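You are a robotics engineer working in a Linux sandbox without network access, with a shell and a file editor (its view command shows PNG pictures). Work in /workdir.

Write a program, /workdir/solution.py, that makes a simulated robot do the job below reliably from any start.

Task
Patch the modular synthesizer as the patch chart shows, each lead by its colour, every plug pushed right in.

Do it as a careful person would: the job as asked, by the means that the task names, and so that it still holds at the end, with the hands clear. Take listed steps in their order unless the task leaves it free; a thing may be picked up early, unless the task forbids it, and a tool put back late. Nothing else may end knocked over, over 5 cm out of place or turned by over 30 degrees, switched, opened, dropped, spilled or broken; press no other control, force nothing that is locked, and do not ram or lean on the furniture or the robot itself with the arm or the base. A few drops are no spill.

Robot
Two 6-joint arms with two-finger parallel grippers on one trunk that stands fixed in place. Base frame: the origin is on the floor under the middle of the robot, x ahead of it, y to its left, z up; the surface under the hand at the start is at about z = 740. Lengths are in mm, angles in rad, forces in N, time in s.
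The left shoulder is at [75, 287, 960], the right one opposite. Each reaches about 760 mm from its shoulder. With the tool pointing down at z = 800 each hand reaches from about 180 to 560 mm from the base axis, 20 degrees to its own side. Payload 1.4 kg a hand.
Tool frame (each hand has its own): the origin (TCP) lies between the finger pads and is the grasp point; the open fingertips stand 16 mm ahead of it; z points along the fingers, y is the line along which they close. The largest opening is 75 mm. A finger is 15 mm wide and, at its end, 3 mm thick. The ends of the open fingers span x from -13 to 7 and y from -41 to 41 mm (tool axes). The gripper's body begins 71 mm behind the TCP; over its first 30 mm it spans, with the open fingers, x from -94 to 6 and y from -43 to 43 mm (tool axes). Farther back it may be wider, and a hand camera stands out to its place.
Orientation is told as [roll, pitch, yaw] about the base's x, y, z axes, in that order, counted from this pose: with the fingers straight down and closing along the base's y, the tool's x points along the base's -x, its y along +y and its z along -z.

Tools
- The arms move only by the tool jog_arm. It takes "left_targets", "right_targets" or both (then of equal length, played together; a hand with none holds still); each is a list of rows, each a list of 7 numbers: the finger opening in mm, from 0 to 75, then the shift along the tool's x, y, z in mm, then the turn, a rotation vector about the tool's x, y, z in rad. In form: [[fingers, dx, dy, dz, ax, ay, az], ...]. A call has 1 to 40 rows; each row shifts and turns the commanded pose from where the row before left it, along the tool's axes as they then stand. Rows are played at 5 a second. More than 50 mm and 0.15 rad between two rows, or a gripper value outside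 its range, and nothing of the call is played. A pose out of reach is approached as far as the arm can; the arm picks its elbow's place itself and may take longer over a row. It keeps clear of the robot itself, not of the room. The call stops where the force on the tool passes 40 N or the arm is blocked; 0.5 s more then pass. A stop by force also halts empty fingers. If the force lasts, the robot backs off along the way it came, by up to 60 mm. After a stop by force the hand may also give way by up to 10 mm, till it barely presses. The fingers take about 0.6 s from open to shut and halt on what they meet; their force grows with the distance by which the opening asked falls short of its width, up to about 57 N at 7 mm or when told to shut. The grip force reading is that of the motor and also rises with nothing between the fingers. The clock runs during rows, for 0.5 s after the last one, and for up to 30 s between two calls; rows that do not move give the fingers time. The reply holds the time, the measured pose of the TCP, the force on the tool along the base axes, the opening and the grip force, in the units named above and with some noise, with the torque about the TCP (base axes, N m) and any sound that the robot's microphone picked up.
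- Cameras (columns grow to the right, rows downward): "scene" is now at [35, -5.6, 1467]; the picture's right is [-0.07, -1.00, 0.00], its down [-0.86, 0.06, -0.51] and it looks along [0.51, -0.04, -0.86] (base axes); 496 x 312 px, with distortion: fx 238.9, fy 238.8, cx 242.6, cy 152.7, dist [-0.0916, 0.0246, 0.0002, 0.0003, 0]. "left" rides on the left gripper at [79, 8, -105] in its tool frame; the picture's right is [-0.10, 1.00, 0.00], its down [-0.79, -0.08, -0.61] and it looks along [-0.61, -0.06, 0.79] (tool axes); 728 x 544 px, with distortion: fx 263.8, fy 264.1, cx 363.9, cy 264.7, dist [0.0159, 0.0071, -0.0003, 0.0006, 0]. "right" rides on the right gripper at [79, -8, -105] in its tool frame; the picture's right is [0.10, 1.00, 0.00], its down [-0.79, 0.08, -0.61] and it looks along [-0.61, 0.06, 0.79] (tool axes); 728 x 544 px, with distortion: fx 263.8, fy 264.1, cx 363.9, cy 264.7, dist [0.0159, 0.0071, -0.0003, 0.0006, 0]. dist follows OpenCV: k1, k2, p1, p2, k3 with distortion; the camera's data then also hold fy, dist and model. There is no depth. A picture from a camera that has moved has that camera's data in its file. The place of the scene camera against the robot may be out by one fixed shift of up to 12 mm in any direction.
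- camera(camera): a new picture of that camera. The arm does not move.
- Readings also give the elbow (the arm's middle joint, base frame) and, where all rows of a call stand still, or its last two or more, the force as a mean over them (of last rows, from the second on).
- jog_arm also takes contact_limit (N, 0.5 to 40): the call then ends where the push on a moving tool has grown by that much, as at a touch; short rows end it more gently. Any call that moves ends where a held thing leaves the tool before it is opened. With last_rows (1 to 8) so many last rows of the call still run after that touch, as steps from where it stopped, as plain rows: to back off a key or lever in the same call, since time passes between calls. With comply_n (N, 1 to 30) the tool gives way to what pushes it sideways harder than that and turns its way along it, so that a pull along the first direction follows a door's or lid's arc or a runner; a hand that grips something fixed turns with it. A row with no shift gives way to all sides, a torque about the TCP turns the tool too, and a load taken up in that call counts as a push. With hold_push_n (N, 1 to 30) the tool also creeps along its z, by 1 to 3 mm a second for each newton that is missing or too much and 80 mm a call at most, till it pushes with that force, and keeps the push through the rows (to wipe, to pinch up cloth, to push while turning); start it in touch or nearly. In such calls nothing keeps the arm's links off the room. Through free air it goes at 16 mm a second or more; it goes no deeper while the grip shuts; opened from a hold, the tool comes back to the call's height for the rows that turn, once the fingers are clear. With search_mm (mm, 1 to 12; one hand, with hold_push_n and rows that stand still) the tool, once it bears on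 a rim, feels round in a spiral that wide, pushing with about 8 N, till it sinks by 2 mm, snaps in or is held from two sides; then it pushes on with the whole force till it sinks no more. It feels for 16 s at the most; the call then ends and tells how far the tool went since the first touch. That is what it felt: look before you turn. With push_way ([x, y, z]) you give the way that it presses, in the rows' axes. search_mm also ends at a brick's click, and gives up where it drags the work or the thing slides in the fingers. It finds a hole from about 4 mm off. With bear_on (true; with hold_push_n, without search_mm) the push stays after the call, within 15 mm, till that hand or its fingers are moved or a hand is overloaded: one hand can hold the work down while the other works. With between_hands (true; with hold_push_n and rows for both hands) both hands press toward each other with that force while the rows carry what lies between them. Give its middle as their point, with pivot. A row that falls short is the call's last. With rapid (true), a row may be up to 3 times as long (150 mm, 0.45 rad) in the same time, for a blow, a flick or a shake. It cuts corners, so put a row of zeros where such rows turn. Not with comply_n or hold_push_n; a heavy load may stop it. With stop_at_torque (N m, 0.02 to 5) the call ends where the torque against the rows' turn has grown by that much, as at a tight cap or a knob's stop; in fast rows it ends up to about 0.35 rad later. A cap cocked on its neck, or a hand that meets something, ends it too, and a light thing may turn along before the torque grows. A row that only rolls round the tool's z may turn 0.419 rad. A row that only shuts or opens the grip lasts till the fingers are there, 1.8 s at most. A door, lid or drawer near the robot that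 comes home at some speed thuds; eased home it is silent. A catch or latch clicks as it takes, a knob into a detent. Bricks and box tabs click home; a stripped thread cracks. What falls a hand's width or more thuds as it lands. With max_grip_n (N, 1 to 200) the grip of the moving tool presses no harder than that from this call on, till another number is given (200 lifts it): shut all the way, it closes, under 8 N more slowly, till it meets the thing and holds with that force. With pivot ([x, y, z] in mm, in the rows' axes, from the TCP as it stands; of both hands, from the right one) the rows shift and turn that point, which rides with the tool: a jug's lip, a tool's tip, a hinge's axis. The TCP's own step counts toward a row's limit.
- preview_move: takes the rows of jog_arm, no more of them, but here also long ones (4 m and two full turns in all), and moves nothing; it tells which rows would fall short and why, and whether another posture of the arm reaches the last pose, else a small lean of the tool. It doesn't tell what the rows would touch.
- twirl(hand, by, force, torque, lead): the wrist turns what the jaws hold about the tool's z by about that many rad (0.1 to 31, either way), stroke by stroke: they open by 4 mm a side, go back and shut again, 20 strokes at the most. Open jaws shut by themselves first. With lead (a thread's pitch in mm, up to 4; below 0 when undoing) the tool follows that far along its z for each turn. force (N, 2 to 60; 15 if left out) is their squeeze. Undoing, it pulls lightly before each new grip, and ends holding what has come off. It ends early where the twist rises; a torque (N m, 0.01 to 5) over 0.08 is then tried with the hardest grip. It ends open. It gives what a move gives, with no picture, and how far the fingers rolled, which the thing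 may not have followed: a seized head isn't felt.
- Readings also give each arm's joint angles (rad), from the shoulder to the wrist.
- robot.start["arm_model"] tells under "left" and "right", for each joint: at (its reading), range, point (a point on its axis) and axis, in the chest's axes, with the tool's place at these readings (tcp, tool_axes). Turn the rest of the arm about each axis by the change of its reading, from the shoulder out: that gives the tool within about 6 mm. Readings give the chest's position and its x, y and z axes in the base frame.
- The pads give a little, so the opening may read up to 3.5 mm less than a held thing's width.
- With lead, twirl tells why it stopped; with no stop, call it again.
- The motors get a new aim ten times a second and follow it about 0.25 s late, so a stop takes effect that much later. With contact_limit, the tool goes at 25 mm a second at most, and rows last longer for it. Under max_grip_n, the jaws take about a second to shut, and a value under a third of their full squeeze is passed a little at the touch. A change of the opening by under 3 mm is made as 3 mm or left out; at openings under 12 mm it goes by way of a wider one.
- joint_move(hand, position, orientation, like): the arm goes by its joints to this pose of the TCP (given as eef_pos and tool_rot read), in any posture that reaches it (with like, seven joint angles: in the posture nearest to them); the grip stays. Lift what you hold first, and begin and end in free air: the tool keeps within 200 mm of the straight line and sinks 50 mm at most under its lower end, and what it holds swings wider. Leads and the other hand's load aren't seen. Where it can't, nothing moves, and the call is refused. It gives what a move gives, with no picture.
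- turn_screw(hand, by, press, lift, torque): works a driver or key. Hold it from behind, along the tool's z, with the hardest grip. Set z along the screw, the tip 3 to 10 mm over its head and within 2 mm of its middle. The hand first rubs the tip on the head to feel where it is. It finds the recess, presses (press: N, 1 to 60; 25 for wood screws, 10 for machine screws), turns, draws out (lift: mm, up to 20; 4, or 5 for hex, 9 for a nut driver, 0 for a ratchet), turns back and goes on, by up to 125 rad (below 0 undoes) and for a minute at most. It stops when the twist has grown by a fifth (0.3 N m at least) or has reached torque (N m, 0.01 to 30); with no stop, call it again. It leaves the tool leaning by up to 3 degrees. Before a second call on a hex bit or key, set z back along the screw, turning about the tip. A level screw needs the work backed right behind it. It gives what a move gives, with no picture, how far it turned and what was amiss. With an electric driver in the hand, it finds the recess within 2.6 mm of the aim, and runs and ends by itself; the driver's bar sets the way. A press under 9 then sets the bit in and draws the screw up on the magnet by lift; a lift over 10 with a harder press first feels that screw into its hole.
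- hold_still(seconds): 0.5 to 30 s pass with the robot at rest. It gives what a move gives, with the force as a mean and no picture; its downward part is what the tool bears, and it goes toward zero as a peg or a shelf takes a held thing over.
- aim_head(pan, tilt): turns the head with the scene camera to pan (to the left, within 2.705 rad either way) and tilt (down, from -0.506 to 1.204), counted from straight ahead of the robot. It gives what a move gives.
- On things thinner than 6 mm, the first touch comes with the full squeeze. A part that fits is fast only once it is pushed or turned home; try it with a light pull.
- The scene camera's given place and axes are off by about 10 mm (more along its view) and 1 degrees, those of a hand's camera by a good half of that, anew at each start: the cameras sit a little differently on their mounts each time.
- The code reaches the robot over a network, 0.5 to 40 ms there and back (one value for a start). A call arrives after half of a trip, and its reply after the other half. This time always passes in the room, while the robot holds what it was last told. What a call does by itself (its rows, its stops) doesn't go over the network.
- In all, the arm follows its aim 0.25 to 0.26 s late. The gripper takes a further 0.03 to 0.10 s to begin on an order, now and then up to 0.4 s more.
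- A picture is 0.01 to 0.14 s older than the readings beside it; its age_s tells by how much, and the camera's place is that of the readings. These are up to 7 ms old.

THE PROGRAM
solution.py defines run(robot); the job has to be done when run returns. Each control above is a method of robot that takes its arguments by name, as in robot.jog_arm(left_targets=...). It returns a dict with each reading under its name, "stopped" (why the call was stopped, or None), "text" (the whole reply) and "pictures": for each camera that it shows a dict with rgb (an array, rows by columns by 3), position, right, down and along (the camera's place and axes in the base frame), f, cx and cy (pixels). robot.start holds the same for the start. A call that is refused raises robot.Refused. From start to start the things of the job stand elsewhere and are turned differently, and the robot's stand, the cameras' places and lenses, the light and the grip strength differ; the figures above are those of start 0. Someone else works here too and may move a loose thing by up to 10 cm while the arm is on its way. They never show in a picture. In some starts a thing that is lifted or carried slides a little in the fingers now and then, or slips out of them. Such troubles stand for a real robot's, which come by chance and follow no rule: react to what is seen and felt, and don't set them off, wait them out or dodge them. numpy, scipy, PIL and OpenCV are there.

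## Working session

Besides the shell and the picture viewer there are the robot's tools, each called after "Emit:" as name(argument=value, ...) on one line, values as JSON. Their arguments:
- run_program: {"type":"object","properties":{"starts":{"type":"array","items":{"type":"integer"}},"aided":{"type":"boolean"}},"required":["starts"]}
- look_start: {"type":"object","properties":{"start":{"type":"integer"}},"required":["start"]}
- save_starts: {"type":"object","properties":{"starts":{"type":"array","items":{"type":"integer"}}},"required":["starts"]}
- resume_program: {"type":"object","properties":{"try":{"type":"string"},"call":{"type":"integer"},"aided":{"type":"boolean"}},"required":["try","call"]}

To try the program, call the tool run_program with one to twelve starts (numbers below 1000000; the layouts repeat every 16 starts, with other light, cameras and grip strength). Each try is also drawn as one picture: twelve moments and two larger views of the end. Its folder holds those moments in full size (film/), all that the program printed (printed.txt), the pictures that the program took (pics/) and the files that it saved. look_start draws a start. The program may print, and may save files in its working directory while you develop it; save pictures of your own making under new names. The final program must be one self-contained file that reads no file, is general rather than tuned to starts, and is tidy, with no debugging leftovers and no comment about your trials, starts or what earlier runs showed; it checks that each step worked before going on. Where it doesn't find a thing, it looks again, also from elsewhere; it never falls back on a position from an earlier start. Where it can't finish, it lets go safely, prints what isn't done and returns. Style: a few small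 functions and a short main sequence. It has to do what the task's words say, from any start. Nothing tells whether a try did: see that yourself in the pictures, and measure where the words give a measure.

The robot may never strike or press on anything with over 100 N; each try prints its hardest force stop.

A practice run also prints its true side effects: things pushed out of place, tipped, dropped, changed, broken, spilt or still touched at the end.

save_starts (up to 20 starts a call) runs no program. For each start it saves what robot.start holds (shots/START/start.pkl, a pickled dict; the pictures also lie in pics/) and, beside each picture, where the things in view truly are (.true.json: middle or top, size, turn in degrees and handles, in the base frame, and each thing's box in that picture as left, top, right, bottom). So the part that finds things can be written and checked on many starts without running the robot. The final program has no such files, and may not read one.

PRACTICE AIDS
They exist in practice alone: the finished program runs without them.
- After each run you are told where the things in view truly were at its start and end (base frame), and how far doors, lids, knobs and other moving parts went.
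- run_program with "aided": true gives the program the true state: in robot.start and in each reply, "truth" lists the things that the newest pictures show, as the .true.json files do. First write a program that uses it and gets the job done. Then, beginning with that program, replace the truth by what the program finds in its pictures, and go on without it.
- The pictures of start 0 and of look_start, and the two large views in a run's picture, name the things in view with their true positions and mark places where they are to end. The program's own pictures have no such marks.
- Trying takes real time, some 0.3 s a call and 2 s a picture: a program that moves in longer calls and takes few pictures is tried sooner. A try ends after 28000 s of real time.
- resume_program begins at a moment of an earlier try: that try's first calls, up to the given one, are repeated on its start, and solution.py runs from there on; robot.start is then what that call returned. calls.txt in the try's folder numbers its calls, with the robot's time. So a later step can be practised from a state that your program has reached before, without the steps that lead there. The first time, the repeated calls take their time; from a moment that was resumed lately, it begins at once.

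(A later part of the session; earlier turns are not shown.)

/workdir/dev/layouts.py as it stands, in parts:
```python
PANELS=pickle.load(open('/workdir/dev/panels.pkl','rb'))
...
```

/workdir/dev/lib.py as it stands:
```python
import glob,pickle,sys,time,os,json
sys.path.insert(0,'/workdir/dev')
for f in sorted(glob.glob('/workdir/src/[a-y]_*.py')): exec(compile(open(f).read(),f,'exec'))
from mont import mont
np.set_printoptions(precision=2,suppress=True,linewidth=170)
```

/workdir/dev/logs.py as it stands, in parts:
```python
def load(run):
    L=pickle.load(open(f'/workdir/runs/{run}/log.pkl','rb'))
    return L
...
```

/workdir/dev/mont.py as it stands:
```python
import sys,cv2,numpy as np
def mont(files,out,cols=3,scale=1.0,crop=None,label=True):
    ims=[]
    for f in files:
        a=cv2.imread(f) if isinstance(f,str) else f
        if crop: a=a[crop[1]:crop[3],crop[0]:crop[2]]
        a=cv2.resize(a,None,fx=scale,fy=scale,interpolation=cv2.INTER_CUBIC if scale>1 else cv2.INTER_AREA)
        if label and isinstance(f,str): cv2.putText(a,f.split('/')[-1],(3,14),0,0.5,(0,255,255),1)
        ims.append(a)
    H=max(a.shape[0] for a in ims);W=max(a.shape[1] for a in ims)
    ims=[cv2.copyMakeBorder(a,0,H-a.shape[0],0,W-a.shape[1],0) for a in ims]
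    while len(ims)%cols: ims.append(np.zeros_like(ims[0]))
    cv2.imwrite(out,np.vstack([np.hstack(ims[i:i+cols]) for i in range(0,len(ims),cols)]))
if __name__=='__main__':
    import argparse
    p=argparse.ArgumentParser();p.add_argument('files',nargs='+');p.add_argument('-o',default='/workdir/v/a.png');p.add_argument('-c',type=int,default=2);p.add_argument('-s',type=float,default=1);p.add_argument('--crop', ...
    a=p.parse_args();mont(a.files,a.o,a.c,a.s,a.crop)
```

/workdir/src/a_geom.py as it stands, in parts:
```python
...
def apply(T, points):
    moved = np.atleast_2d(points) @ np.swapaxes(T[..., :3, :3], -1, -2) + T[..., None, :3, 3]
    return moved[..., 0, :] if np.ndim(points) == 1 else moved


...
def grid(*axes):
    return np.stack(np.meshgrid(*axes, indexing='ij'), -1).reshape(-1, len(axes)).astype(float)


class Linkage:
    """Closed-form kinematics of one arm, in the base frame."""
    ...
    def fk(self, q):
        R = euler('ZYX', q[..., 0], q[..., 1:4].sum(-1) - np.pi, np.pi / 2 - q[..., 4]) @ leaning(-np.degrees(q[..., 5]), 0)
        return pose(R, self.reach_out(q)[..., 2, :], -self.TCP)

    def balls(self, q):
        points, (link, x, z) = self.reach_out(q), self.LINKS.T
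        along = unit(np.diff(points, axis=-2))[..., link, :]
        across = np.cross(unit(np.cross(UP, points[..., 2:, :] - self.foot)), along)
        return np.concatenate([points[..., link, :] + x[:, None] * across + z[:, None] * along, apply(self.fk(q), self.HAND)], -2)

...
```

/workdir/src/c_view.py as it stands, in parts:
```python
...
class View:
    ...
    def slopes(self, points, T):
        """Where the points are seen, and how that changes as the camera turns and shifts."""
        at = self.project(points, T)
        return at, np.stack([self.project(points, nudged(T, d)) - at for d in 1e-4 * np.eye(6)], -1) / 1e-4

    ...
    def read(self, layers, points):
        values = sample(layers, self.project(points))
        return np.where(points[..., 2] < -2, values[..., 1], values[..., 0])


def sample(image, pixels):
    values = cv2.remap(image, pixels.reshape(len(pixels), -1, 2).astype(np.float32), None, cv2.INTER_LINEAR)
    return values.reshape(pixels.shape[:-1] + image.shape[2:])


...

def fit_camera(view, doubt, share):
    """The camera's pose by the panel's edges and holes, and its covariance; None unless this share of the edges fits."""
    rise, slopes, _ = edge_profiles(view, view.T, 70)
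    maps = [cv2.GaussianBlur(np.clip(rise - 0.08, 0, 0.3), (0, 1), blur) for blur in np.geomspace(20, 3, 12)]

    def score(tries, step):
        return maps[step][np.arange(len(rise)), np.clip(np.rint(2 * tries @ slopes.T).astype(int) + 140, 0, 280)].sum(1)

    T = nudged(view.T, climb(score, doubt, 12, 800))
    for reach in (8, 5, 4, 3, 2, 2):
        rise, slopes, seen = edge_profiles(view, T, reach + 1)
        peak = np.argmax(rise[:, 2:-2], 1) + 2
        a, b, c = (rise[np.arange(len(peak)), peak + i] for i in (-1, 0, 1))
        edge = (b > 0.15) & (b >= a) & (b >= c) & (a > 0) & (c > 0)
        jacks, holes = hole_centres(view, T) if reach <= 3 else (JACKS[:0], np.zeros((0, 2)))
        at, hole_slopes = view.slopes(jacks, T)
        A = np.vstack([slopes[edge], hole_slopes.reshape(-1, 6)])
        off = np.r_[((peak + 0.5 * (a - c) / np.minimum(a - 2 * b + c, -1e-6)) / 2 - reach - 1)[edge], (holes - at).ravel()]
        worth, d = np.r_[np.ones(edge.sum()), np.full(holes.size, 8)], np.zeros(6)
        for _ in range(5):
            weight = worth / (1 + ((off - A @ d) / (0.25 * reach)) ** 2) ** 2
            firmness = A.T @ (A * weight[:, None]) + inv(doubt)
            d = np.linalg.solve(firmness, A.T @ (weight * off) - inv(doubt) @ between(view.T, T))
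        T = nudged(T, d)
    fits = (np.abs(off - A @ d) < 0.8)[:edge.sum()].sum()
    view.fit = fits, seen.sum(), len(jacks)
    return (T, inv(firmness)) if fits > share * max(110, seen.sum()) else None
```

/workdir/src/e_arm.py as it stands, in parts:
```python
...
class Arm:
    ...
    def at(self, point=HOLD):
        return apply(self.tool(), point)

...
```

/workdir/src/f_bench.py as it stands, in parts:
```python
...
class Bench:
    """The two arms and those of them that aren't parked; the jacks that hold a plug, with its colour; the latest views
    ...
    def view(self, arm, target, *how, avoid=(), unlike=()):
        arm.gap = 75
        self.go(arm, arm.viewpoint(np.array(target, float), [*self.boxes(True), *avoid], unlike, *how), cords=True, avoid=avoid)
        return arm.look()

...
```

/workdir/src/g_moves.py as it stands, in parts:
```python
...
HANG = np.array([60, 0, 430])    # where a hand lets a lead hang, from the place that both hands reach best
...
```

```bash
cd /workdir && cat > /tmp/area.py <<'EOF'
FACE = grid(range(-50, 51, 25), range(-190, 191, 20), [0])
FACE = np.vstack([FACE, grid([-66], range(-190, 191, 20), (-10, -22, -34))])
SHADE = np.where(FACE[:,2]<0, -1, np.where(np.abs(np.abs(FACE[:, 1]) - 80) < 40, -1., 1))
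W=float(os.environ.get('W',0.1)); N=int(os.environ.get('N',800)); FR=int(os.environ.get('FR',1))
if not FR: SHADE=SHADE[FACE[:,2]==0]; FACE=FACE[FACE[:,2]==0]
src=open('/workdir/src/c_view.py').read()
src=src[src.index('def fit_camera'):]
src=src.replace("""    def score(tries, step):
        return maps[step][np.arange(len(rise)), np.clip(np.rint(2 * tries @ slopes.T).astype(int) + 140, 0, 280)].sum(1)
""","""    at, moves = view.slopes(FACE, view.T)
    light = view.log[..., 0]; 
    level = np.median(sample(light, at[None]))
    light = np.clip(light - level, -0.5, 0.5) * view.free
    def score(tries, step):
        return maps[step][np.arange(len(rise)), np.clip(np.rint(2 * tries @ slopes.T).astype(int) + 140, 0, 280)].sum(1) + W * sample(light, at + np.einsum('ijk,nk->nij', moves, tries)) @ SHADE
""").replace('12, 800','12, N')
exec(src)
EOF
(W=0.1 python3 dev/m49.py /tmp/area.py > /tmp/o1 & W=0.1 FR=0 python3 dev/m49.py /tmp/area.py > /tmp/o2; wait); cat /tmp/o1 /tmp/o2 | cut -c1-150
```

```text
288 time 0.4934106162852711
0 right 0.92 lowest right shares [0.93 0.96 0.97 0.97] highest false shares [0.53 0.5  0.46 0.24]
1 right 0.92 lowest right shares [0.84 0.93 0.94 0.95] highest false shares [0.52 0.51 0.48 0.27]
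2 right 0.79 lowest right shares [0.85 0.85 0.87 0.88] highest false shares [0.57 0.49 0.49 0.47 0.42 0.4 ]
3 right 0.81 lowest right shares [0.81 0.83 0.94 0.95] highest false shares [0.64 0.57 0.52 0.51 0.39 0.29]
4 right 0.98 lowest right shares [0.94 0.94 0.96 0.97] highest false shares [0.24]
5 right 0.92 lowest right shares [0.91 0.91 0.91 0.91] highest false shares [0.66 0.54 0.47 0.23]
288 time 0.4474394917488098
0 right 0.94 lowest right shares [0.93 0.96 0.97 0.97] highest false shares [0.54 0.5  0.46]
1 right 0.9 lowest right shares [0.93 0.94 0.95 0.95] highest false shares [0.53 0.51 0.48 0.47 0.43]
2 right 0.75 lowest right shares [0.85 0.85 0.86 0.87] highest false shares [0.52 0.49 0.47 0.43 0.42 0.4 ]
3 right 0.75 lowest right shares [0.83 0.94 0.95 0.96] highest false shares [0.64 0.57 0.53 0.52 0.52 0.46]
4 right 1.0 lowest right shares [0.94 0.94 0.96 0.97] highest false shares []
5 right 0.94 lowest right shares [0.91 0.91 0.91 0.91] highest false shares [0.66 0.51 0.49]
```

```bash
cd /workdir && cat > /tmp/ms.py <<'EOF'
DRAW=np.random.default_rng(0)
def climb(score, cov, rounds, count):
    mean = np.zeros(len(cov))
    for step in range(rounds):
        tries = DRAW.multivariate_normal(mean, cov, count)
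        best = tries[np.argsort(-score(tries, step))[:count // 12]]
        mean, cov = best.mean(0), 1.25 * np.cov(best.T) + 0.1 * cov
    return mean
_fit=fit_camera
K=float(os.environ.get('K',1))
def fit_camera(view,doubt,share):
    for k in (1,K,K,1,K):
        f=_fit(view,doubt*k,0.01)
        if f and view.fit[0]>0.75*max(110,view.fit[1]): break
    return f
EOF
(K=1 python3 dev/m49.py /tmp/ms.py > /tmp/o1 & K=0.3 python3 dev/m49.py /tmp/ms.py > /tmp/o2; wait); cat /tmp/o1 /tmp/o2 | cut -c1-150
```

```text
288 time 0.4867692631151941
0 right 0.96 lowest right shares [0.9  0.93 0.96 0.97] highest false shares [0.52 0.45]
1 right 0.83 lowest right shares [0.84 0.93 0.94 0.95] highest false shares [0.52 0.47 0.47 0.25 0.24 0.21]
2 right 0.62 lowest right shares [0.87 0.88 0.88 0.9 ] highest false shares [0.53 0.49 0.49 0.43 0.4  0.39]
3 right 0.75 lowest right shares [0.76 0.83 0.94 0.95] highest false shares [0.64 0.57 0.55 0.52 0.45 0.39]
4 right 0.98 lowest right shares [0.94 0.94 0.96 0.97] highest false shares [0.24]
5 right 0.92 lowest right shares [0.91 0.91 0.91 0.91] highest false shares [0.53 0.39 0.22 0.15]
288 time 0.45269909418291515
0 right 0.96 lowest right shares [0.9  0.93 0.96 0.97] highest false shares [0.53 0.41]
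1 right 0.94 lowest right shares [0.81 0.84 0.93 0.94] highest false shares [0.49 0.47 0.45]
2 right 0.79 lowest right shares [0.85 0.86 0.86 0.87] highest false shares [0.5  0.46 0.35 0.34 0.32 0.22]
3 right 0.81 lowest right shares [0.73 0.83 0.94 0.95] highest false shares [0.57 0.52 0.51 0.44 0.36 0.26]
4 right 0.98 lowest right shares [0.94 0.94 0.96 0.97] highest false shares [0.19]
5 right 0.94 lowest right shares [0.91 0.91 0.91 0.91] highest false shares [0.46 0.38 0.3 ]
```

```bash
cd /workdir && for s in 14 11 3; do grep 'look#' runs/044_start$s/notes.txt | tail -14 | cut -c1-100; echo; done; python3 dev/s.py 044 46 | tail -32 | cut -c1-260
```

```text
[736 2291s]   look#134 l (144, 167, 2) [ 0.  -0.   0.1 -0.3  0.5 -0.2] 1 
[738 2296s]   look#135 l (119, 170, 1) [-0.6  0.2 -0.1 -0.5 -0.8 -1.4] 6 
[740 2302s]   look#136 l (103, 122, 2) [ 0.2 -0.   0.1  0.1  1.   0.9] 2 
[742 2306s]   look#137 l (84, 112, 2) [-0.2 -0.1  0.  -1.4 -1.1 -1.1] 3 
[744 2311s]   look#138 l (158, 173, 3) [ 0.1 -0.2  0.3  0.5  0.1 -0.7] 2 
[749 2330s]   look#139 r (99, 167, 0) [-0.1 -0.2 -0.2  0.9 -1.5  0.9] 5 
[759 2365s]   look#140 r (105, 172, 0) [-0.  -0.   0.2  0.8  2.1 -0. ] 4 
[763 2381s]   look#141 l (160, 177, 2) [ 0.1 -0.2  0.3  0.1  0.5 -0.6] 3 
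[765 2384s]   look#142 l (152, 170, 3) [-0.2  0.2 -0.  -0.9 -0.5  0.1] 2 
[767 2390s]   look#143 l (143, 190, 1) [-0.8  0.1 -0.1  2.4 -0.1 -1.6] 11 
[769 2397s]   look#144 l (141, 167, 2) [ 0.1  0.   0.1 -0.3  0.5 -0.1] 0 
[771 2401s]   look#145 l (115, 170, 1) [-0.4  0.2 -0.1 -0.5 -0.9 -1.3] 4 
[773 2407s]   look#146 l (105, 122, 2) [ 0.2 -0.1  0.1  0.3  1.1  0.9] 3 
[775 2412s]   look#147 l (83, 112, 2) [-0.2 -0.1  0.  -1.5 -0.7 -0.8] 2 

[465 1468s]   look#88 l (172, 190, 2) [ 0.1  0.1 -0.5 -1.5  0.8  0.1] 5 
[467 1472s]   look#89 l (111, 135, 1) [ 0.1  0.  -0.5  0.6  0.2  0.1] 3 
[478 1508s]   look#90 r (129, 189, 0) [-0.1 -0.2  0.1  0.1  0.8  0.6] 2 
[490 1537s]   look#91 r (118, 190, 0) [-0.  -0.1 -0.1  1.1 -0.6  0.2] 1 
[496 1558s]   look#92 l (71, 95, 2) [ 0.5 -0.  -0.2  0.9 -0.8 -0.8] 8 
[508 1576s]   look#93 l (83, 102, 1) [ 0.2 -0.3 -0.1  1.2 -0.8 -1. ] 4 
[521 1603s]   look#94 l (93, 135, 0) [ 0.4  0.2  0.1  0.1  2.3 -0.5] 8 
[524 1611s]   look#95 l (166, 175, 3) [ 0.1 -0.2  0.3 -1.9 -1.8 -0.9] 3 
[526 1616s]   look#96 l (147, 190, 2) [-0.2  0.  -0.2 -1.  -0.8  0.3] 2 
[528 1621s]   look#97 l (148, 190, 1) [-0.1 -0.1  0.1 -0.8 -1.4  1.1] 3 
[530 1625s]   look#98 l (155, 188, 3) [ 0.1  0.   0.1  0.   0.9 -0.5] 1 
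[532 1630s]   look#99 l (141, 171, 2) [ 0.1 -0.1  0.  -0.7 -1.2  1.2] 2 
[535 1646s]   look#100 r (154, 190, 1) [ 0.2  0.1 -0.1 -0.9  1.2 -0.3] 2 
[537 1650s]   look#101 r (159, 190, 1) [-0.  -0.2 -0.1 -0.2  1.6  1. ] 3 

[443 1377s]   look#80 l (171, 184, 3) [ 0.4  0.  -0.2 -0.7 -0.4 -0.4] 3 
[445 1384s]   look#81 l (4, 4, 0) UNPLACED
[447 1389s]   look#82 l (21, 21, 0) UNPLACED
[458 1426s]   look#83 r (122, 190, 2) [-0.  -0.1  0.1 -0.9  1.1  0.9] 3 
[470 1454s]   look#84 r (113, 190, 0) [ 0.1 -0.   0.2  0.3  0.4  0.3] 1 
[476 1477s]   look#85 l (75, 106, 0) [ 0.4  0.  -0.4  0.5 -0.2 -1.6] 8 
[491 1511s]   look#86 l (92, 135, 0) [ 0.4 -0.  -0.1 -0.6  1.7 -1.5] 7 
[494 1519s]   look#87 l (164, 181, 4) [ 0.1 -0.2  0.2 -1.1 -2.  -0.5] 2 
[496 1523s]   look#88 l (163, 190, 3) [-0.2  0.  -0.3  0.1 -1.1  0.7] 4 
[498 1528s]   look#89 l (162, 190, 1) [-0.2 -0.1  0.1  0.1 -1.2  1. ] 3 
[500 1533s]   look#90 l (169, 188, 3) [ 0.1 -0.   0.   0.2  1.  -0.3] 1 
[502 1538s]   look#91 l (141, 172, 2) [ 0.1 -0.   0.  -0.5 -1.3  0.9] 2 
[505 1550s]   look#92 r (174, 190, 2) [ 0.1 -0.1 -0.2 -0.3 -0.3  0.3] 1 
[507 1554s]   look#93 r (164, 190, 1) [-0.2 -0.1  0.1  0.   1.6  0.9] 3 

 180 red: SLID SLID SLID 
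 270 red: SLID 
 360 red: SLID SLID 
 450 red: SLID SLID 
 540 yellow: SLID 
 630 yellow: SLID SLID 
 720 yellow: SLID SLID SLID 
 810 yellow: SLID SLID SLID SLID 
 900 yellow: SLID SLID SLID L c88 g <1007H> SLID h77/83 o3 R+ c81 g <1021I> t4 ! p14 st <1038II> t4 STOP:blocked@1055 ! p13 st 
 1059 yellow: g pull pull !pop pull t5 ! p15 st1:0.7/0.5 
 1091 blue: L(75,0,-12) c76 
 1100 blue: L(70,0,-12) c77 g <1117H> h84/73 o3 R c83 g <1136I> sw SLID h78/66 o11 L c83 h77/73 o10 L c78 g <1166I> t5 ! p13 st <1186II> t5 ! p14 st 
 1205 blue: g pull !pop pull t4 ! p15 st 
 1233 pink: R(95,6,0) c68 g <1252H> h79/70 o4 L c80 g <1267I> sw h88/75 o2 R c93 g <1287I> t3 ! p14 st <1304II> t4 ! p14 st 
 1322 pink: g pull !pop pull t4 ! p14 st 
 1349 green: f- f- L(95,0,0) c73 g <1369H> SLID h63/76 o5 R c81 g <1385I> sw STOP:arm@1400 h46/52 h- STOP:arm@1408 h67/55 h58/82 o14>13 h53/82 h80/48 o9 L c82 g <1433I> t4 ! p13 st <1451II> t5 ! p14 st10:0.5/0.4 
 1469 inspect st1:1.7/0.7 st st st st st st st st 
 1483 red: L(105,6,180) c65 g <1499H> h89/87 o4 R+ c87 g <1514I> sw STOP:arm@1529 h91/52 STOP:arm@1535 h51/39 o40>19 h76/89 o7 L+ c82 g <1553I> STOP:arm@1560 sw h88/87 o5 R+ c88 g <1580I> STOP:arm@1587 sw h83/77 o2 R c89 g <1606I> STOP:arm@1613 sw STOP:arm@162
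 1863 red: STOP:arm@1868 STOP:arm@1874 STOP:arm@1880 L(120,0,0) STOP:arm@1886 
 1886 red: STOP:arm@1891 STOP:arm@1897 STOP:arm@1903 L(115,0,0) STOP:arm@1909 
 1909 red: STOP:arm@1914 STOP:arm@1920 f- STOP:arm@1926 f- STOP:arm@1932 f- STOP:arm@1938 STOP:arm@1944 a- STOP:arm@1950 STOP:arm@1956 a- STOP:arm@1962 STOP:arm@1968 L(45,30,0) STOP:arm@1974 
 1974 red: STOP:arm@1979 STOP:arm@1985 STOP:arm@1991 a- STOP:arm@1997 STOP:arm@2003 a- STOP:arm@2009 STOP:arm@2015 a- STOP:arm@2021 STOP:arm@2027 a- STOP:arm@2033 STOP:arm@2039 a- STOP:arm@2045 STOP:arm@2051 L(45,30,0) STOP:arm@2057 
 2057 red: STOP:arm@2062 STOP:arm@2068 STOP:arm@2074 a- STOP:arm@2080 refused:joint_move it found no way there; nothing moved STOP:arm@2085 L(90,0,0) refused:joint_move it found no way there; nothing moved STOP:arm@2090 
 2090 inspect refused:joint_move it found no way there; nothing moved STOP:arm@2094 refused:joint_move it found no way there; nothing moved STOP:arm@2099 STOP:arm@2105 st1:1.1/0.5 st STOP:arm@2111 STOP:arm@2117 st8:1.9/0.5 st st7:1.7/0.8 STOP:arm@2123 STOP:arm
 2130 red: STOP:arm@2135 STOP:arm@2141 STOP:arm@2147 a- STOP:arm@2153 STOP:arm@2159 a- STOP:arm@2165 STOP:arm@2171 a- STOP:arm@2177 STOP:arm@2183 a- STOP:arm@2189 STOP:arm@2195 a- STOP:arm@2201 STOP:arm@2207 a- STOP:arm@2213 STOP:arm@2219 a- STOP:arm@2225 STOP
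 2244 red: STOP:arm@2249 STOP:arm@2255 STOP:arm@2261 a- STOP:arm@2267 STOP:arm@2273 a- STOP:arm@2279 STOP:arm@2285 a- STOP:arm@2291 STOP:arm@2297 a- STOP:arm@2303 STOP:arm@2309 a- STOP:arm@2315 STOP:arm@2321 a- STOP:arm@2327 STOP:arm@2333 a- STOP:arm@2339 STOP
 2358 red: STOP:arm@2363 STOP:arm@2369 STOP:arm@2375 a- STOP:arm@2381 STOP:arm@2387 a- STOP:arm@2393 STOP:arm@2399 a- STOP:arm@2405 STOP:arm@2411 a- STOP:arm@2417 STOP:arm@2423 a- STOP:arm@2429 STOP:arm@2435 a- STOP:arm@2441 STOP:arm@2447 a- STOP:arm@2453 STOP
 2472 red: refused:joint_move it found no way there; nothing moved STOP:arm@2476 refused:joint_move it found no way there; nothing moved STOP:arm@2481 refused:joint_move it found no way there; nothing moved STOP:arm@2486 a- refused:joint_move it found no way t
 2567 red: refused:joint_move it found no way there; nothing moved STOP:arm@2571 refused:joint_move it found no way there; nothing moved STOP:arm@2576 refused:joint_move it found no way there; nothing moved STOP:arm@2581 a- refused:joint_move it found no way t
 2662 red: refused:joint_move it found no way there; nothing moved STOP:arm@2666 refused:joint_move it found no way there; nothing moved STOP:arm@2671 refused:joint_move it found no way there; nothing moved STOP:arm@2676 a- refused:joint_move it found no way t
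 2763 inspect STOP:arm@2768 STOP:arm@2774 STOP:arm@2780 st1:0.7/0.4 st STOP:arm@2786 STOP:arm@2792 st8:1.9/0.5 st st7:1.8/0.8 STOP:arm@2798 STOP:arm@2804 st11:0.5/0.3 st14:0.9/0.4 st st10:1.5/0.5 STOP:arm@2810 
 2810 end 5475s 8
```

```bash
cd /workdir && grep -h STOP runs/044_start46/notes.txt | head -40 | cut -c1-230; echo; grep -h STOP runs/044_start14/notes.txt runs/044_start30/notes.txt | cut -c1-230
```

```text
[1055 2422s]   STOP ['r'] ['stopped in row 20 (right hand): the arm was blocked; the commanded pose is now the measured one'] [ 90 -25 191 117 157   1] [ 79 132  75  -4 159   8]
[1400 3498s]   STOP ['l'] ['left hand out of reach, approached as far as the arm can: row 19 (row 19: the arm would meet the other arm; short by 17.0 mm and 0'] [-12 -32 188 120 131   3] [ 103   52  119  -13  166 -175]
[1408 3514s]   STOP ['l'] ['left hand out of reach, approached as far as the arm can: row 14 (row 14: the arm would meet the other arm; short by 7.0 mm and 0.'] [ -53  -35  210  144   80 -112] [ 102   52  119  -13  166 -175]
[1529 3901s]   STOP ['l'] ['left hand out of reach, approached as far as the arm can: row 19 (row 19: the arm would meet the other arm; short by 17.0 mm and 0'] [-13 -30 184 124 130   1] [ 103   52  121  -14  166 -176]
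[1535 3910s]   STOP ['l'] ['left hand out of reach, approached as far as the arm can: row 23 (row 23: the arm would meet the other arm; short by 8.0 mm and 0.'] [ -96  -36  194  142   49 -111] [ 103   50  121  -12  165 -177]
[1560 3997s]   STOP ['l', 'r'] ['stopped in row 23 (left hand): the arm was blocked (arm near the other arm); the commanded pose is now the measured one'] [-11  11 192 101 120 -50] [ 95  73 115  30 154   4]
[1587 4084s]   STOP ['l', 'r'] ['left hand out of reach, approached as far as the arm can: row 23 (row 23: the arm would meet the other arm; short by 5.0 mm and 0.', 'right hand out of reach, approached as far as the arm can: row 
[1613 4170s]   STOP ['l', 'r'] ['left hand out of reach, approached as far as the arm can: row 23 (row 23: the arm would meet the other arm; short by 5.0 mm and 0.', 'right hand out of reach, approached as far as the arm can: row 
[1628 4222s]   STOP ['l'] ['left hand out of reach, approached as far as the arm can: row 18 (row 18: the arm would meet the other arm; short by 3.0 mm and 0.'] [-13 -30 185 121 131   2] [ 103   52  120  -14  167 -176]
[1634 4231s]   STOP ['l'] ['left hand out of reach, approached as far as the arm can: row 22 (row 22: the arm would meet the other arm; short by 4.0 mm and 0.'] [-91 -39 194 136  50 -98] [ 103   50  120  -11  165 -177]
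[1640 4238s]   STOP ['l'] ['left hand out of reach, approached as far as the arm can: row 6 (row 6: the arm would meet the other arm; short by 3.0 mm and 0.01'] [-60 -36 189 147  72 -90] [ 103   50  120  -11  166 -177]
[1645 4242s]   STOP ['r'] ['right hand out of reach, approached as far as the arm can: row 1 (row 1: the arm would meet the other arm; short by 3.0 mm and 0.0'] [-60 -36 189 147  72 -90] [ 102   50  120  -11  165 -177]
[1651 4255s]   STOP ['l'] ['left hand out of reach, approached as far as the arm can: row 1 (row 1: the arm would meet the other arm; short by 6.0 mm and 0.0 '] [-60 -36 189 147  72 -90] [ 102   50  120  -11  165 -177]
[1657 4260s]   STOP ['l'] ['left hand out of reach, approached as far as the arm can: row 1 (row 1: the arm would meet the other arm; short by 5.0 mm and 0.01'] [-60 -36 189 147  72 -90] [ 102   50  120  -11  165 -177]
[1663 4266s]   STOP ['l'] ['left hand out of reach, approached as far as the arm can: row 1 (row 1: the arm would meet the other arm; short by 5.0 mm and 0.03'] [-59 -36 189 147  72 -90] [ 102   50  120  -11  165 -177]
[1668 4271s]   STOP ['r'] ['right hand out of reach, approached as far as the arm can: row 2 (row 2: the arm would meet the other arm; short by 6.0 mm and 0.0'] [-59 -36 189 147  72 -90] [ 102   50  120  -11  165 -177]
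[1674 4284s]   STOP ['l'] ['left hand out of reach, approached as far as the arm can: row 1 (row 1: the arm would meet the other arm; short by 4.0 mm and 0.01'] [-59 -36 189 147  72 -90] [ 102   50  120  -10  165 -177]
[1680 4289s]   STOP ['l'] ['left hand out of reach, approached as far as the arm can: row 1 (row 1: the arm would meet the other arm; short by 4.0 mm and 0.01'] [-59 -36 189 147  72 -90] [ 102   50  120  -11  165 -177]
[1686 4295s]   STOP ['l'] ['left hand out of reach, approached as far as the arm can: row 1 (row 1: the arm would meet the other arm; short by 5.0 mm and 0.03'] [-59 -35 189 147  72 -90] [ 102   50  120  -11  165 -177]
[1691 4300s]   STOP ['r'] ['right hand out of reach, approached as far as the arm can: row 4 (row 4: the arm would meet the other arm; short by 3.0 mm and 0.0'] [-59 -35 189 147  72 -90] [ 102   50  120  -10  165 -177]
[1697 4313s]   STOP ['l'] ['left hand out of reach, approached as far as the arm can: row 1 (row 1: the arm would meet the other arm; short by 4.0 mm and 0.01'] [-59 -36 189 147  72 -90] [ 102   50  121  -11  165 -177]
[1703 4318s]   STOP ['l'] ['left hand out of reach, approached as far as the arm can: row 1 (row 1: the arm would meet the other arm; short by 5.0 mm and 0.01'] [-59 -36 189 147  72 -90] [ 102   50  121  -11  165 -177]
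[1709 4324s]   STOP ['l'] ['left hand out of reach, approached as far as the arm can: row 1 (row 1: the arm would meet the other arm; short by 5.0 mm and 0.03'] [-59 -36 189 147  72 -90] [ 102   50  121  -11  165 -177]
[1714 4329s]   STOP ['r'] ['right hand out of reach, approached as far as the arm can: row 2 (row 2: the arm would meet the other arm; short by 3.0 mm and 0.0'] [-59 -36 189 147  72 -90] [ 102   50  121  -11  164 -177]
[1720 4342s]   STOP ['l'] ['left hand out of reach, approached as far as the arm can: row 1 (row 1: the arm would meet the other arm; short by 4.0 mm and 0.01'] [-59 -36 189 147  72 -90] [ 102   50  121  -10  164 -177]
[1726 4347s]   STOP ['l'] ['left hand out of reach, approached as far as the arm can: row 1 (row 1: the arm would meet the other arm; short by 5.0 mm and 0.01'] [-59 -36 189 147  72 -90] [ 102   50  121  -11  164 -177]
[1732 4354s]   STOP ['l'] ['left hand out of reach, approached as far as the arm can: row 1 (row 1: the arm would meet the other arm; short by 5.0 mm and 0.03'] [-59 -36 189 146  72 -90] [ 102   50  121  -11  164 -177]
[1737 4358s]   STOP ['r'] ['right hand out of reach, approached as far as the arm can: row 1 (row 1: the arm would meet the other arm; short by 4.0 mm and 0.0'] [-59 -36 189 146  72 -90] [ 102   50  121  -10  164 -177]
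[1743 4372s]   STOP ['l'] ['left hand out of reach, approached as far as the arm can: row 4 (row 4: the arm would meet the other arm; short by 6.0 mm and 0.03'] [-59 -35 189 147  72 -90] [ 102   50  121  -11  164 -177]
[1749 4376s]   STOP ['l'] ['left hand out of reach, approached as far as the arm can: row 1 (row 1: the arm would meet the other arm; short by 5.0 mm and 0.01'] [-59 -35 189 147  72 -90] [ 102   50  121  -11  164 -177]
[1755 4383s]   STOP ['l'] ['left hand out of reach, approached as far as the arm can: row 1 (row 1: the arm would meet the other arm; short by 5.0 mm and 0.03'] [-59 -35 189 147  72 -90] [ 102   50  121  -11  164 -177]
[1760 4388s]   STOP ['r'] ['right hand out of reach, approached as far as the arm can: row 4 (row 4: the arm would meet the other arm; short by 3.0 mm and 0.0'] [-59 -35 189 147  72 -90] [ 102   50  121  -11  163 -177]
[1766 4402s]   STOP ['l'] ['left hand out of reach, approached as far as the arm can: row 3 (row 3: the arm would meet the other arm; short by 3.0 mm and 0.05'] [-59 -35 189 147  72 -90] [ 102   50  121  -10  163 -177]
[1772 4407s]   STOP ['l'] ['left hand out of reach, approached as far as the arm can: row 3 (row 3: the arm would meet the other arm; short by 4.0 mm and 0.03'] [-59 -35 189 147  72 -89] [ 102   50  121  -11  163 -177]
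[1778 4414s]   STOP ['l'] ['left hand out of reach, approached as far as the arm can: row 1 (row 1: the arm would meet the other arm; short by 6.0 mm and 0.03'] [-59 -35 189 147  73 -89] [ 102   50  121  -11  163 -177]
[1783 4419s]   STOP ['r'] ['right hand out of reach, approached as far as the arm can: row 4 (row 4: the arm would meet the other arm; short by 3.0 mm and 0.0'] [-59 -35 189 147  73 -89] [ 102   50  121  -10  163 -177]
[1789 4432s]   STOP ['l'] ['left hand out of reach, approached as far as the arm can: row 3 (row 3: the arm would meet the other arm; short by 3.0 mm and 0.05'] [-59 -35 189 147  73 -89] [ 102   50  122  -11  163 -177]
[1795 4437s]   STOP ['l'] ['left hand out of reach, approached as far as the arm can: row 2 (row 2: the arm would meet the other arm; short by 3.0 mm and 0.05'] [-59 -35 189 147  73 -89] [ 102   50  121  -10  163 -177]
[1801 4444s]   STOP ['l'] ['left hand out of reach, approached as far as the arm can: row 1 (row 1: the arm would meet the other arm; short by 6.0 mm and 0.03'] [-59 -35 189 147  73 -89] [ 102   50  121  -10  163 -177]
[1806 4449s]   STOP ['r'] ['right hand out of reach, approached as far as the arm can: row 4 (row 4: the arm would meet the other arm; short by 3.0 mm and 0.0'] [-59 -35 189 147  73 -89] [ 102   50  121  -10  163 -177]

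[124 385s]   STOP ['r'] ['stopped in row 20 (right hand): the arm was blocked; the commanded pose is now the measured one'] [ 92 -25 190 118 157   3] [ 90 131  77  -7 161   8]
[268 804s]   STOP ['r'] ['stopped in row 20 (right hand): the arm was blocked; the commanded pose is now the measured one'] [ 90 -25 190 119 157   1] [ 79 129  79  -6 159   9]
[646 2009s]   STOP ['l'] ['left hand out of reach, approached as far as the arm can: row 19 (row 19: the arm would meet the other arm; short by 16.0 mm and 0'] [-14 -29 183 130 128  -3] [ 102   50  123  -15  166 -176]
[654 2029s]   STOP ['l'] ['left hand out of reach, approached as far as the arm can: row 30 (row 30: the arm would meet the other arm; short by 8.0 mm and 0.'] [-16 -36 209 113 161  23] [ 102   50  123  -15  166 -176]
[662 2049s]   STOP ['l'] ['left hand out of reach, approached as far as the arm can: row 19 (row 19: the arm would meet the other arm; short by 15.0 mm and 0'] [-14 -29 182 131 128  -2] [ 102   50  124  -15  166 -176]
[708 2212s]   STOP ['r'] ['stopped in row 20 (right hand): the arm was blocked; the commanded pose is now the measured one'] [-11 -29 259 -20 158   8] [ 78 126  90 -15 162  10]
[74 216s]   STOP ['l'] ['left hand out of reach, approached as far as the arm can: row 16 (row 16: the arm would meet the other arm; short by 7.0 mm and 0.'] [-17 -18 171 130 139   4] [  94   56  113  -11  165 -176]
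[214 630s]   STOP ['l'] ['left hand out of reach, approached as far as the arm can: row 17 (row 17: the arm would meet the other arm; short by 10.0 mm and 0'] [-16 -18 171 131 138   3] [  94   56  113  -11  165 -177]
[222 647s]   STOP ['l'] ['left hand out of reach, approached as far as the arm can: row 24 (row 24: the arm would meet the other arm; short by 10.0 mm and 0'] [-18 -17 201  93 159  32] [  94   55  113  -11  165 -177]
[230 667s]   STOP ['l'] ['left hand out of reach, approached as far as the arm can: row 17 (row 17: the arm would meet the other arm; short by 12.0 mm and 0'] [-17 -16 170 130 139   4] [  94   56  113  -11  165 -177]
[276 797s]   STOP ['r'] ['stopped in row 21 (right hand): the arm was blocked; the commanded pose is now the measured one'] [ 91 -25 189 119 157   1] [ 79 129  79  -6 160   7]
[367 1073s]   STOP ['l'] ['left hand out of reach, approached as far as the arm can: row 16 (row 16: the arm would meet the other arm; short by 8.0 mm and 0.'] [-16 -18 177 126 139   5] [  95   56  112   -9  165 -176]
[616 1828s]   STOP ['l'] ['left hand out of reach, approached as far as the arm can: row 17 (row 17: the arm would meet the other arm; short by 10.0 mm and 0'] [-13 -26 180 127 140   9] [ 100   53  117  -13  166 -177]
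[622 1835s]   STOP ['l'] ['left hand out of reach, approached as far as the arm can: row 15 (row 15: the arm would meet the other arm; short by 15.0 mm and 0'] [-33 -36 178 135 106 -30] [ 100   53  117  -13  166 -177]
[632 1869s]   STOP ['l'] ['left hand out of reach, approached as far as the arm can: row 18 (row 18: the arm would meet the other arm; short by 11.0 mm and 0'] [-20 -36 193 135 142  18] [ 118   63  109  -13  270 -175]
[711 2104s]   STOP ['r'] ['stopped in row 20 (right hand): the arm was blocked; the commanded pose is now the measured one'] [ 91 -25 190 119 158   0] [107 141  47  25 162   7]
```

```bash
cd /workdir && cat > dev/m50.py <<'EOF'
exec(open('/workdir/dev/lib.py').read()); exec(open('/workdir/dev/logs.py').read())
import re
l,r=Linkage(1),Linkage(-1)
for run in sys.argv[1:]:
  seen=set()
  for line in open(f'/workdir/runs/{run}/notes.txt'):
    if 'STOP' in line and 'other arm' in line:
        q=[np.array(x.split(),float)/100 for x in re.findall(r'\[([-\d ]+)\]',line)[-2:]]
        key=tuple(np.round(np.concatenate(q),1))
        if key in seen or len(seen)>9: continue
        seen.add(key)
        a,b=l.balls(q[0]),r.balls(q[1]); g=np.linalg.norm(a[:,None]-b,axis=-1)-l.RADII-l.RADII[:,None]
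        i=np.unravel_index(g.argmin(),g.shape)
        print(line[:12],'gap',g.min().round(1),'balls',[int(x) for x in i],'L tcp',l.fk(q[0])[:3,3].round(),'R tcp',r.fk(q[1])[:3,3].round())
EOF
python3 dev/m50.py 044_start46 044_start14 044_start30; cat dev/m47.py; cat dev/layouts.py | head -30
```

```text
[1400 3498s] gap 2.6 balls [5, 9] L tcp [ 292.  317. 1039.] R tcp [ 438.  217. 1220.]
[1408 3514s] gap 31.9 balls [5, 6] L tcp [ 235.  299. 1004.] R tcp [ 443.  213. 1220.]
[1529 3901s] gap -6.7 balls [5, 9] L tcp [ 291.  315. 1045.] R tcp [ 438.  218. 1213.]
[1535 3910s] gap -4.5 balls [5, 3] L tcp [ 268.  226. 1077.] R tcp [ 435.  215. 1221.]
[1560 3997s] gap -6.5 balls [6, 10] L tcp [344. 310. 928.] R tcp [415. 208. 966.]
[1587 4084s] gap -9.0 balls [6, 10] L tcp [341. 314. 923.] R tcp [415. 208. 957.]
[1613 4170s] gap -9.3 balls [6, 10] L tcp [343. 311. 925.] R tcp [418. 208. 958.]
[1634 4231s] gap -3.7 balls [5, 3] L tcp [ 273.  235. 1083.] R tcp [ 435.  214. 1224.]
[1640 4238s] gap -0.8 balls [5, 6] L tcp [ 260.  287. 1066.] R tcp [ 436.  213. 1224.]
[1645 4242s] gap 3.8 balls [5, 6] L tcp [ 260.  287. 1066.] R tcp [ 440.  211. 1224.]
[646 2009s]  gap 1.3 balls [5, 9] L tcp [ 279.  316. 1044.] R tcp [ 441.  210. 1218.]
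[654 2029s]  gap 17.7 balls [5, 7] L tcp [262. 271. 984.] R tcp [ 441.  210. 1218.]
[74 216s]    gap 4.6 balls [5, 9] L tcp [ 308.  290. 1050.] R tcp [ 487.  189. 1220.]
[222 647s]   gap 12.0 balls [5, 10] L tcp [333. 261. 974.] R tcp [ 486.  187. 1227.]
[367 1073s]  gap 8.4 balls [5, 9] L tcp [ 307.  293. 1035.] R tcp [ 482.  193. 1220.]
[616 1828s]  gap 3.8 balls [5, 9] L tcp [ 293.  302. 1044.] R tcp [ 455.  207. 1225.]
[622 1835s]  gap 3.1 balls [5, 9] L tcp [ 275.  300. 1078.] R tcp [ 455.  207. 1225.]
[632 1869s]  gap 15.7 balls [3, 5] L tcp [ 245.  296. 1026.] R tcp [ 419.  128. 1202.]
exec(open('/workdir/dev/lib.py').read()); exec(open('/workdir/dev/layouts.py').read())
class R: start=pickle.load(open('/workdir/shots/0/start.pkl','rb'))
def note(*a): pass
b=Bench(R)
for s in (14,11,1):
  for a in b.arms: a.given_panel=PANELS[s]
  site=b.site()[0]; print(s,'site',site,apply(PANELS[s],site))
  for up in b.arms:
    lo=up.other; up.held=READY; T=up.aloft(site+HANG,UP); up.joints=up.solve(T); up.gap=0; up.reply=dict(up.reply); up.reply[up.hand+'_finger_gap']=9.5
    spot=site+HANG-280*UP; views=[]
    print(' upper',up.hand,up.joints,'strain',up.strain(T[None],10,FIXTURES))
    for turn in (35,-5,15):
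        V=lo.viewpoint(spot,[*b.boxes(True),*around(np.linspace(spot,site+HANG,5),40)],views,turn,60,240); q=lo.solve(V)
        class W: T=V@lo.mount()
        views.append(W); print('   view',q,'room',lo.room(V,up.joints).round(),'slack',lo.slack(V).round(2))
    plug=Plug(spot,-UP,[1,1]); c,st=rate_grasps(b,lo,plug,FOR_PLUGGING,up.joints); G=grasp_pose(plug,*FOR_PLUGGING[c.argmin()]); print('   grasp',c.min().round(1),lo.solve(G),lo.room(G,up.joints).round(),lo.room(backed(G,45),up.joints).round())
    up.gap=75
PANELS=pickle.load(open('/workdir/dev/panels.pkl','rb'))
def true_plugs(s):
    out={}
    st,r,p=pickle.load(open(glob.glob(f'/workdir/runs/01[45]_start{s}/log.pkl')[0],'rb'))
    for t in st['truth']+p['truth']:
        if t['name'].endswith(' plug'):
            h=np.radians(t['yaw']+90); a=np.array([np.cos(h),np.sin(h),0]); c=np.array(t['centre'])+2*a; c[2]=745.5
            L=out.setdefault(t['name'].split()[0],[])
            if all(np.linalg.norm(c-x[0])>5 for x in L): L.append((c,a))
    if s==15: out['blue']=[(np.array([690,-185,745.5]),np.array([0,-1.,0]))]
    for k,L in out.items():
        if len(L)==1: c,a=L[0]; L.append((c+42*np.cross(a,UP),a))
    return out
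```

```bash
cd /workdir && cat > dev/m51.py <<'EOF'
exec(open('/workdir/dev/lib.py').read()); exec(open('/workdir/dev/layouts.py').read())
class R: start=pickle.load(open('/workdir/shots/0/start.pkl','rb'))
def note(*a): pass
b=Bench(R)
for s in range(16):
  for a in b.arms: a.given_panel=PANELS[s]
  site=b.site()[0]; P=PANELS[s]; S=apply(P,site); H=apply(P,site+HANG)
  print(s,'panel',P[:2,3].round(),'yaw',round(np.degrees(np.arctan2(P[1,0],P[0,0]))),'site',site[:2],S[:2].round(),'hang',H[:2].round(),'reach',[round(np.linalg.norm((H-a.linkage.foot)[:2])) for a in b.arms])
EOF
python3 dev/m51.py
```

```text
0 panel [536. -40.] yaw -1 site [-150.   40.] [387.   3.] hang [447.   2.] reach [488, 490]
1 panel [526. -86.] yaw 0 site [-150.   90.] [376.   4.] hang [436.   4.] reach [478, 483]
2 panel [494. -38.] yaw 0 site [-150.   40.] [344.   2.] hang [404.   2.] reach [455, 458]
3 panel [525.  36.] yaw 2 site [-150.  -30.] [376.   1.] hang [436.   3.] reach [479, 483]
4 panel [539.   2.] yaw 0 site [-150.    0.] [389.   2.] hang [449.   2.] reach [490, 492]
5 panel [525. -19.] yaw 0 site [-150.   20.] [375.   1.] hang [435.   1.] reach [480, 481]
6 panel [538. 114.] yaw 2 site [-150. -110.] [392.  -3.] hang [452.  -0.] reach [494, 494]
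7 panel [538.  17.] yaw 2 site [-150.  -10.] [388.   1.] hang [448.   4.] reach [488, 493]
8 panel [540. -41.] yaw -5 site [-150.   30.] [394.   2.] hang [453.  -4.] reach [497, 493]
9 panel [562.  62.] yaw 0 site [-150.  -60.] [412.   2.] hang [472.   2.] reach [508, 511]
10 panel [527.  36.] yaw -5 site [-150.  -50.] [373.  -1.] hang [433.  -6.] reach [482, 475]
11 panel [513. -44.] yaw -2 site [-150.   40.] [364.   2.] hang [424.  -1.] reach [472, 472]
12 panel [545.  15.] yaw 3 site [-150.  -10.] [396.  -3.] hang [456.   0.] reach [496, 497]
13 panel [525. -30.] yaw -2 site [-150.   20.] [376.  -5.] hang [436.  -7.] reach [485, 476]
14 panel [487. 326.] yaw 50 site [-150.  -80.] [452. 160.] hang [490. 206.] reach [441, 664]
15 panel [541.  29.] yaw 4 site [-150.  -20.] [393.  -1.] hang [453.   3.] reach [492, 496]
```

```bash
cd /workdir && cat dev/ed.py dev/build.sh; cat /tmp/t.py | head -60; cat dev/s.py | head -70
```

```text
def sub(p,pairs):
    p='/workdir/src/'+p; s=open(p).read()
    for a,b in pairs:
        assert s.count(a)==1,(p,s.count(a),a); s=s.replace(a,b)
    open(p,'w').write(s)
def cut(p,a,b,new=''):
    p='/workdir/src/'+p; s=open(p).read(); i=s.index(a); j=s.index(b,i) if b else len(s); open(p,'w').write(s[:i]+new+s[j:])
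#!/bin/bash
cd /workdir; cat src/[a-y]_*.py "$@" > solution.py
import pickle,time
exec(open('/workdir/solution.py').read().replace('< 1200','< 30'))
class R:
    start=pickle.load(open('/workdir/shots/0/start.pkl','rb')); Refused=ValueError
    def jog_arm(s,**k): return dict(s.start,stopped=None,text='')
    def preview_move(s,**k): return dict(text=str([np.abs(np.array(v)[:,1:]).sum(0).round() for v in k.values()]))
t=time.time(); run(R()); print(time.time()-t)
# compact story of runs: s.py 032 [starts]
import sys,re,glob
for d in ([f'/workdir/runs/{sys.argv[1]}_start{s}' for s in sys.argv[2:]] or sorted(glob.glob(f'/workdir/runs/{sys.argv[1]}_start*'))):
    print(d.split('/')[-1],end=''); last=None
    for l in open(d+'/notes.txt'):
        m=re.match(r'\[(\d+) (\d+)s\] *(.*)',l)
        if not m: continue
        c,t,x=m.groups(); o=''
        sc=lambda: '/'.join(re.findall(r'\[([^\[\]]*)\]\)',x)[0].split()[-2:]) if 'P(' in x else '-'
        if x.startswith('===== patch'): o=f'\n {c} {x.split()[2]}:'
        elif x.startswith('===== end'): o=f'\n {c} end {t}s '+str(len(re.findall(':',x)))
        elif x.startswith('===== inspect'): o=f'\n {c} inspect'
        elif x.startswith('====='): o=f'<{c}{"I" if "plug_in" in x else "H" if "held" in x else "II"}>'
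        elif x.startswith('found') and 'P(' not in x: o='f-'
        elif x.startswith('again') and 'P(' not in x: o='a-'
        elif x.startswith('hanging'): o='h'+sc()
        elif x.startswith('offers'): v=[float(t) for t in re.sub(r'[\[\]]',' ',x).split()[1:]]; d=v.pop(); o='o%.0f'%v[0]+('>%.0f'%min(v) if min(v)<v[0] else '')+('d%.0f'%d if d<10 else '')
        elif x.startswith('stereo'): o='m'+sc()+(':'+x.split()[-1] if float(x.split()[-1])>.8 else '')
        elif x.startswith('strain') and float(x.split()[1])>5: o='s%.0f'%float(x.split()[1])
        elif x.startswith('grasp'): a=[float(v) for v in x[x.rindex('[')+1:-1].split()]; o=x.split()[1][0].upper()+('' if a[0]==60 and a[2]==0 else '+' if a[0]==66 else '(%d,%d,%d)'%tuple(a))
        elif x.startswith('close'): o='c'+sc().split('/')[-1]
        elif x.startswith('down'): o='g' if 9<float(x.split()[-1])<10 else 'G'+x.split()[-1]
        elif x.startswith('STOP'): o='STOP:'+('arm' if 'other arm' in x else 'body' if 'body' in x else 'force' if 'force' in x else 'blocked' if 'blocked' in x else 'left' if 'left the tool' in x else 'joint' if 'joint' in x else 'reach')+f'@{c}'
        elif 'heard' in x: o='!'+x.split('heard: ')[1][:-2].replace('snap','')
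        elif x.startswith('release'): o='sw'
        elif x.startswith('trail'): o='t%d'%x.count('[')
        elif x.startswith('push'): o='p%.0f'%-float(x.split(']')[0].split()[-1])
        elif x.startswith('standing'): z=float(x.split(']')[0].split()[-1]); q=max(map(float,x.split('[')[-1].strip(']').split())); o='st' if abs(z)<1.2 and q>.55 else f'st{x.split()[1]}:{z}/{q}'
        elif x.startswith('held') and float(x.split()[-1])>5: o='hs%.0f'%float(x.split()[-1])
        elif x.startswith('slid'): o='slid'+x[5:].replace(' ',',').replace(',,',',')
        elif x.startswith(('FLIP','REFUSED','EMPTY','pull','NOTE')): o=x.split()[0] if x[0]!='N' else x[5:]
        elif 'SLID' in x: o='SLID'
        if o: print(' '+o,end='')
    print()
```

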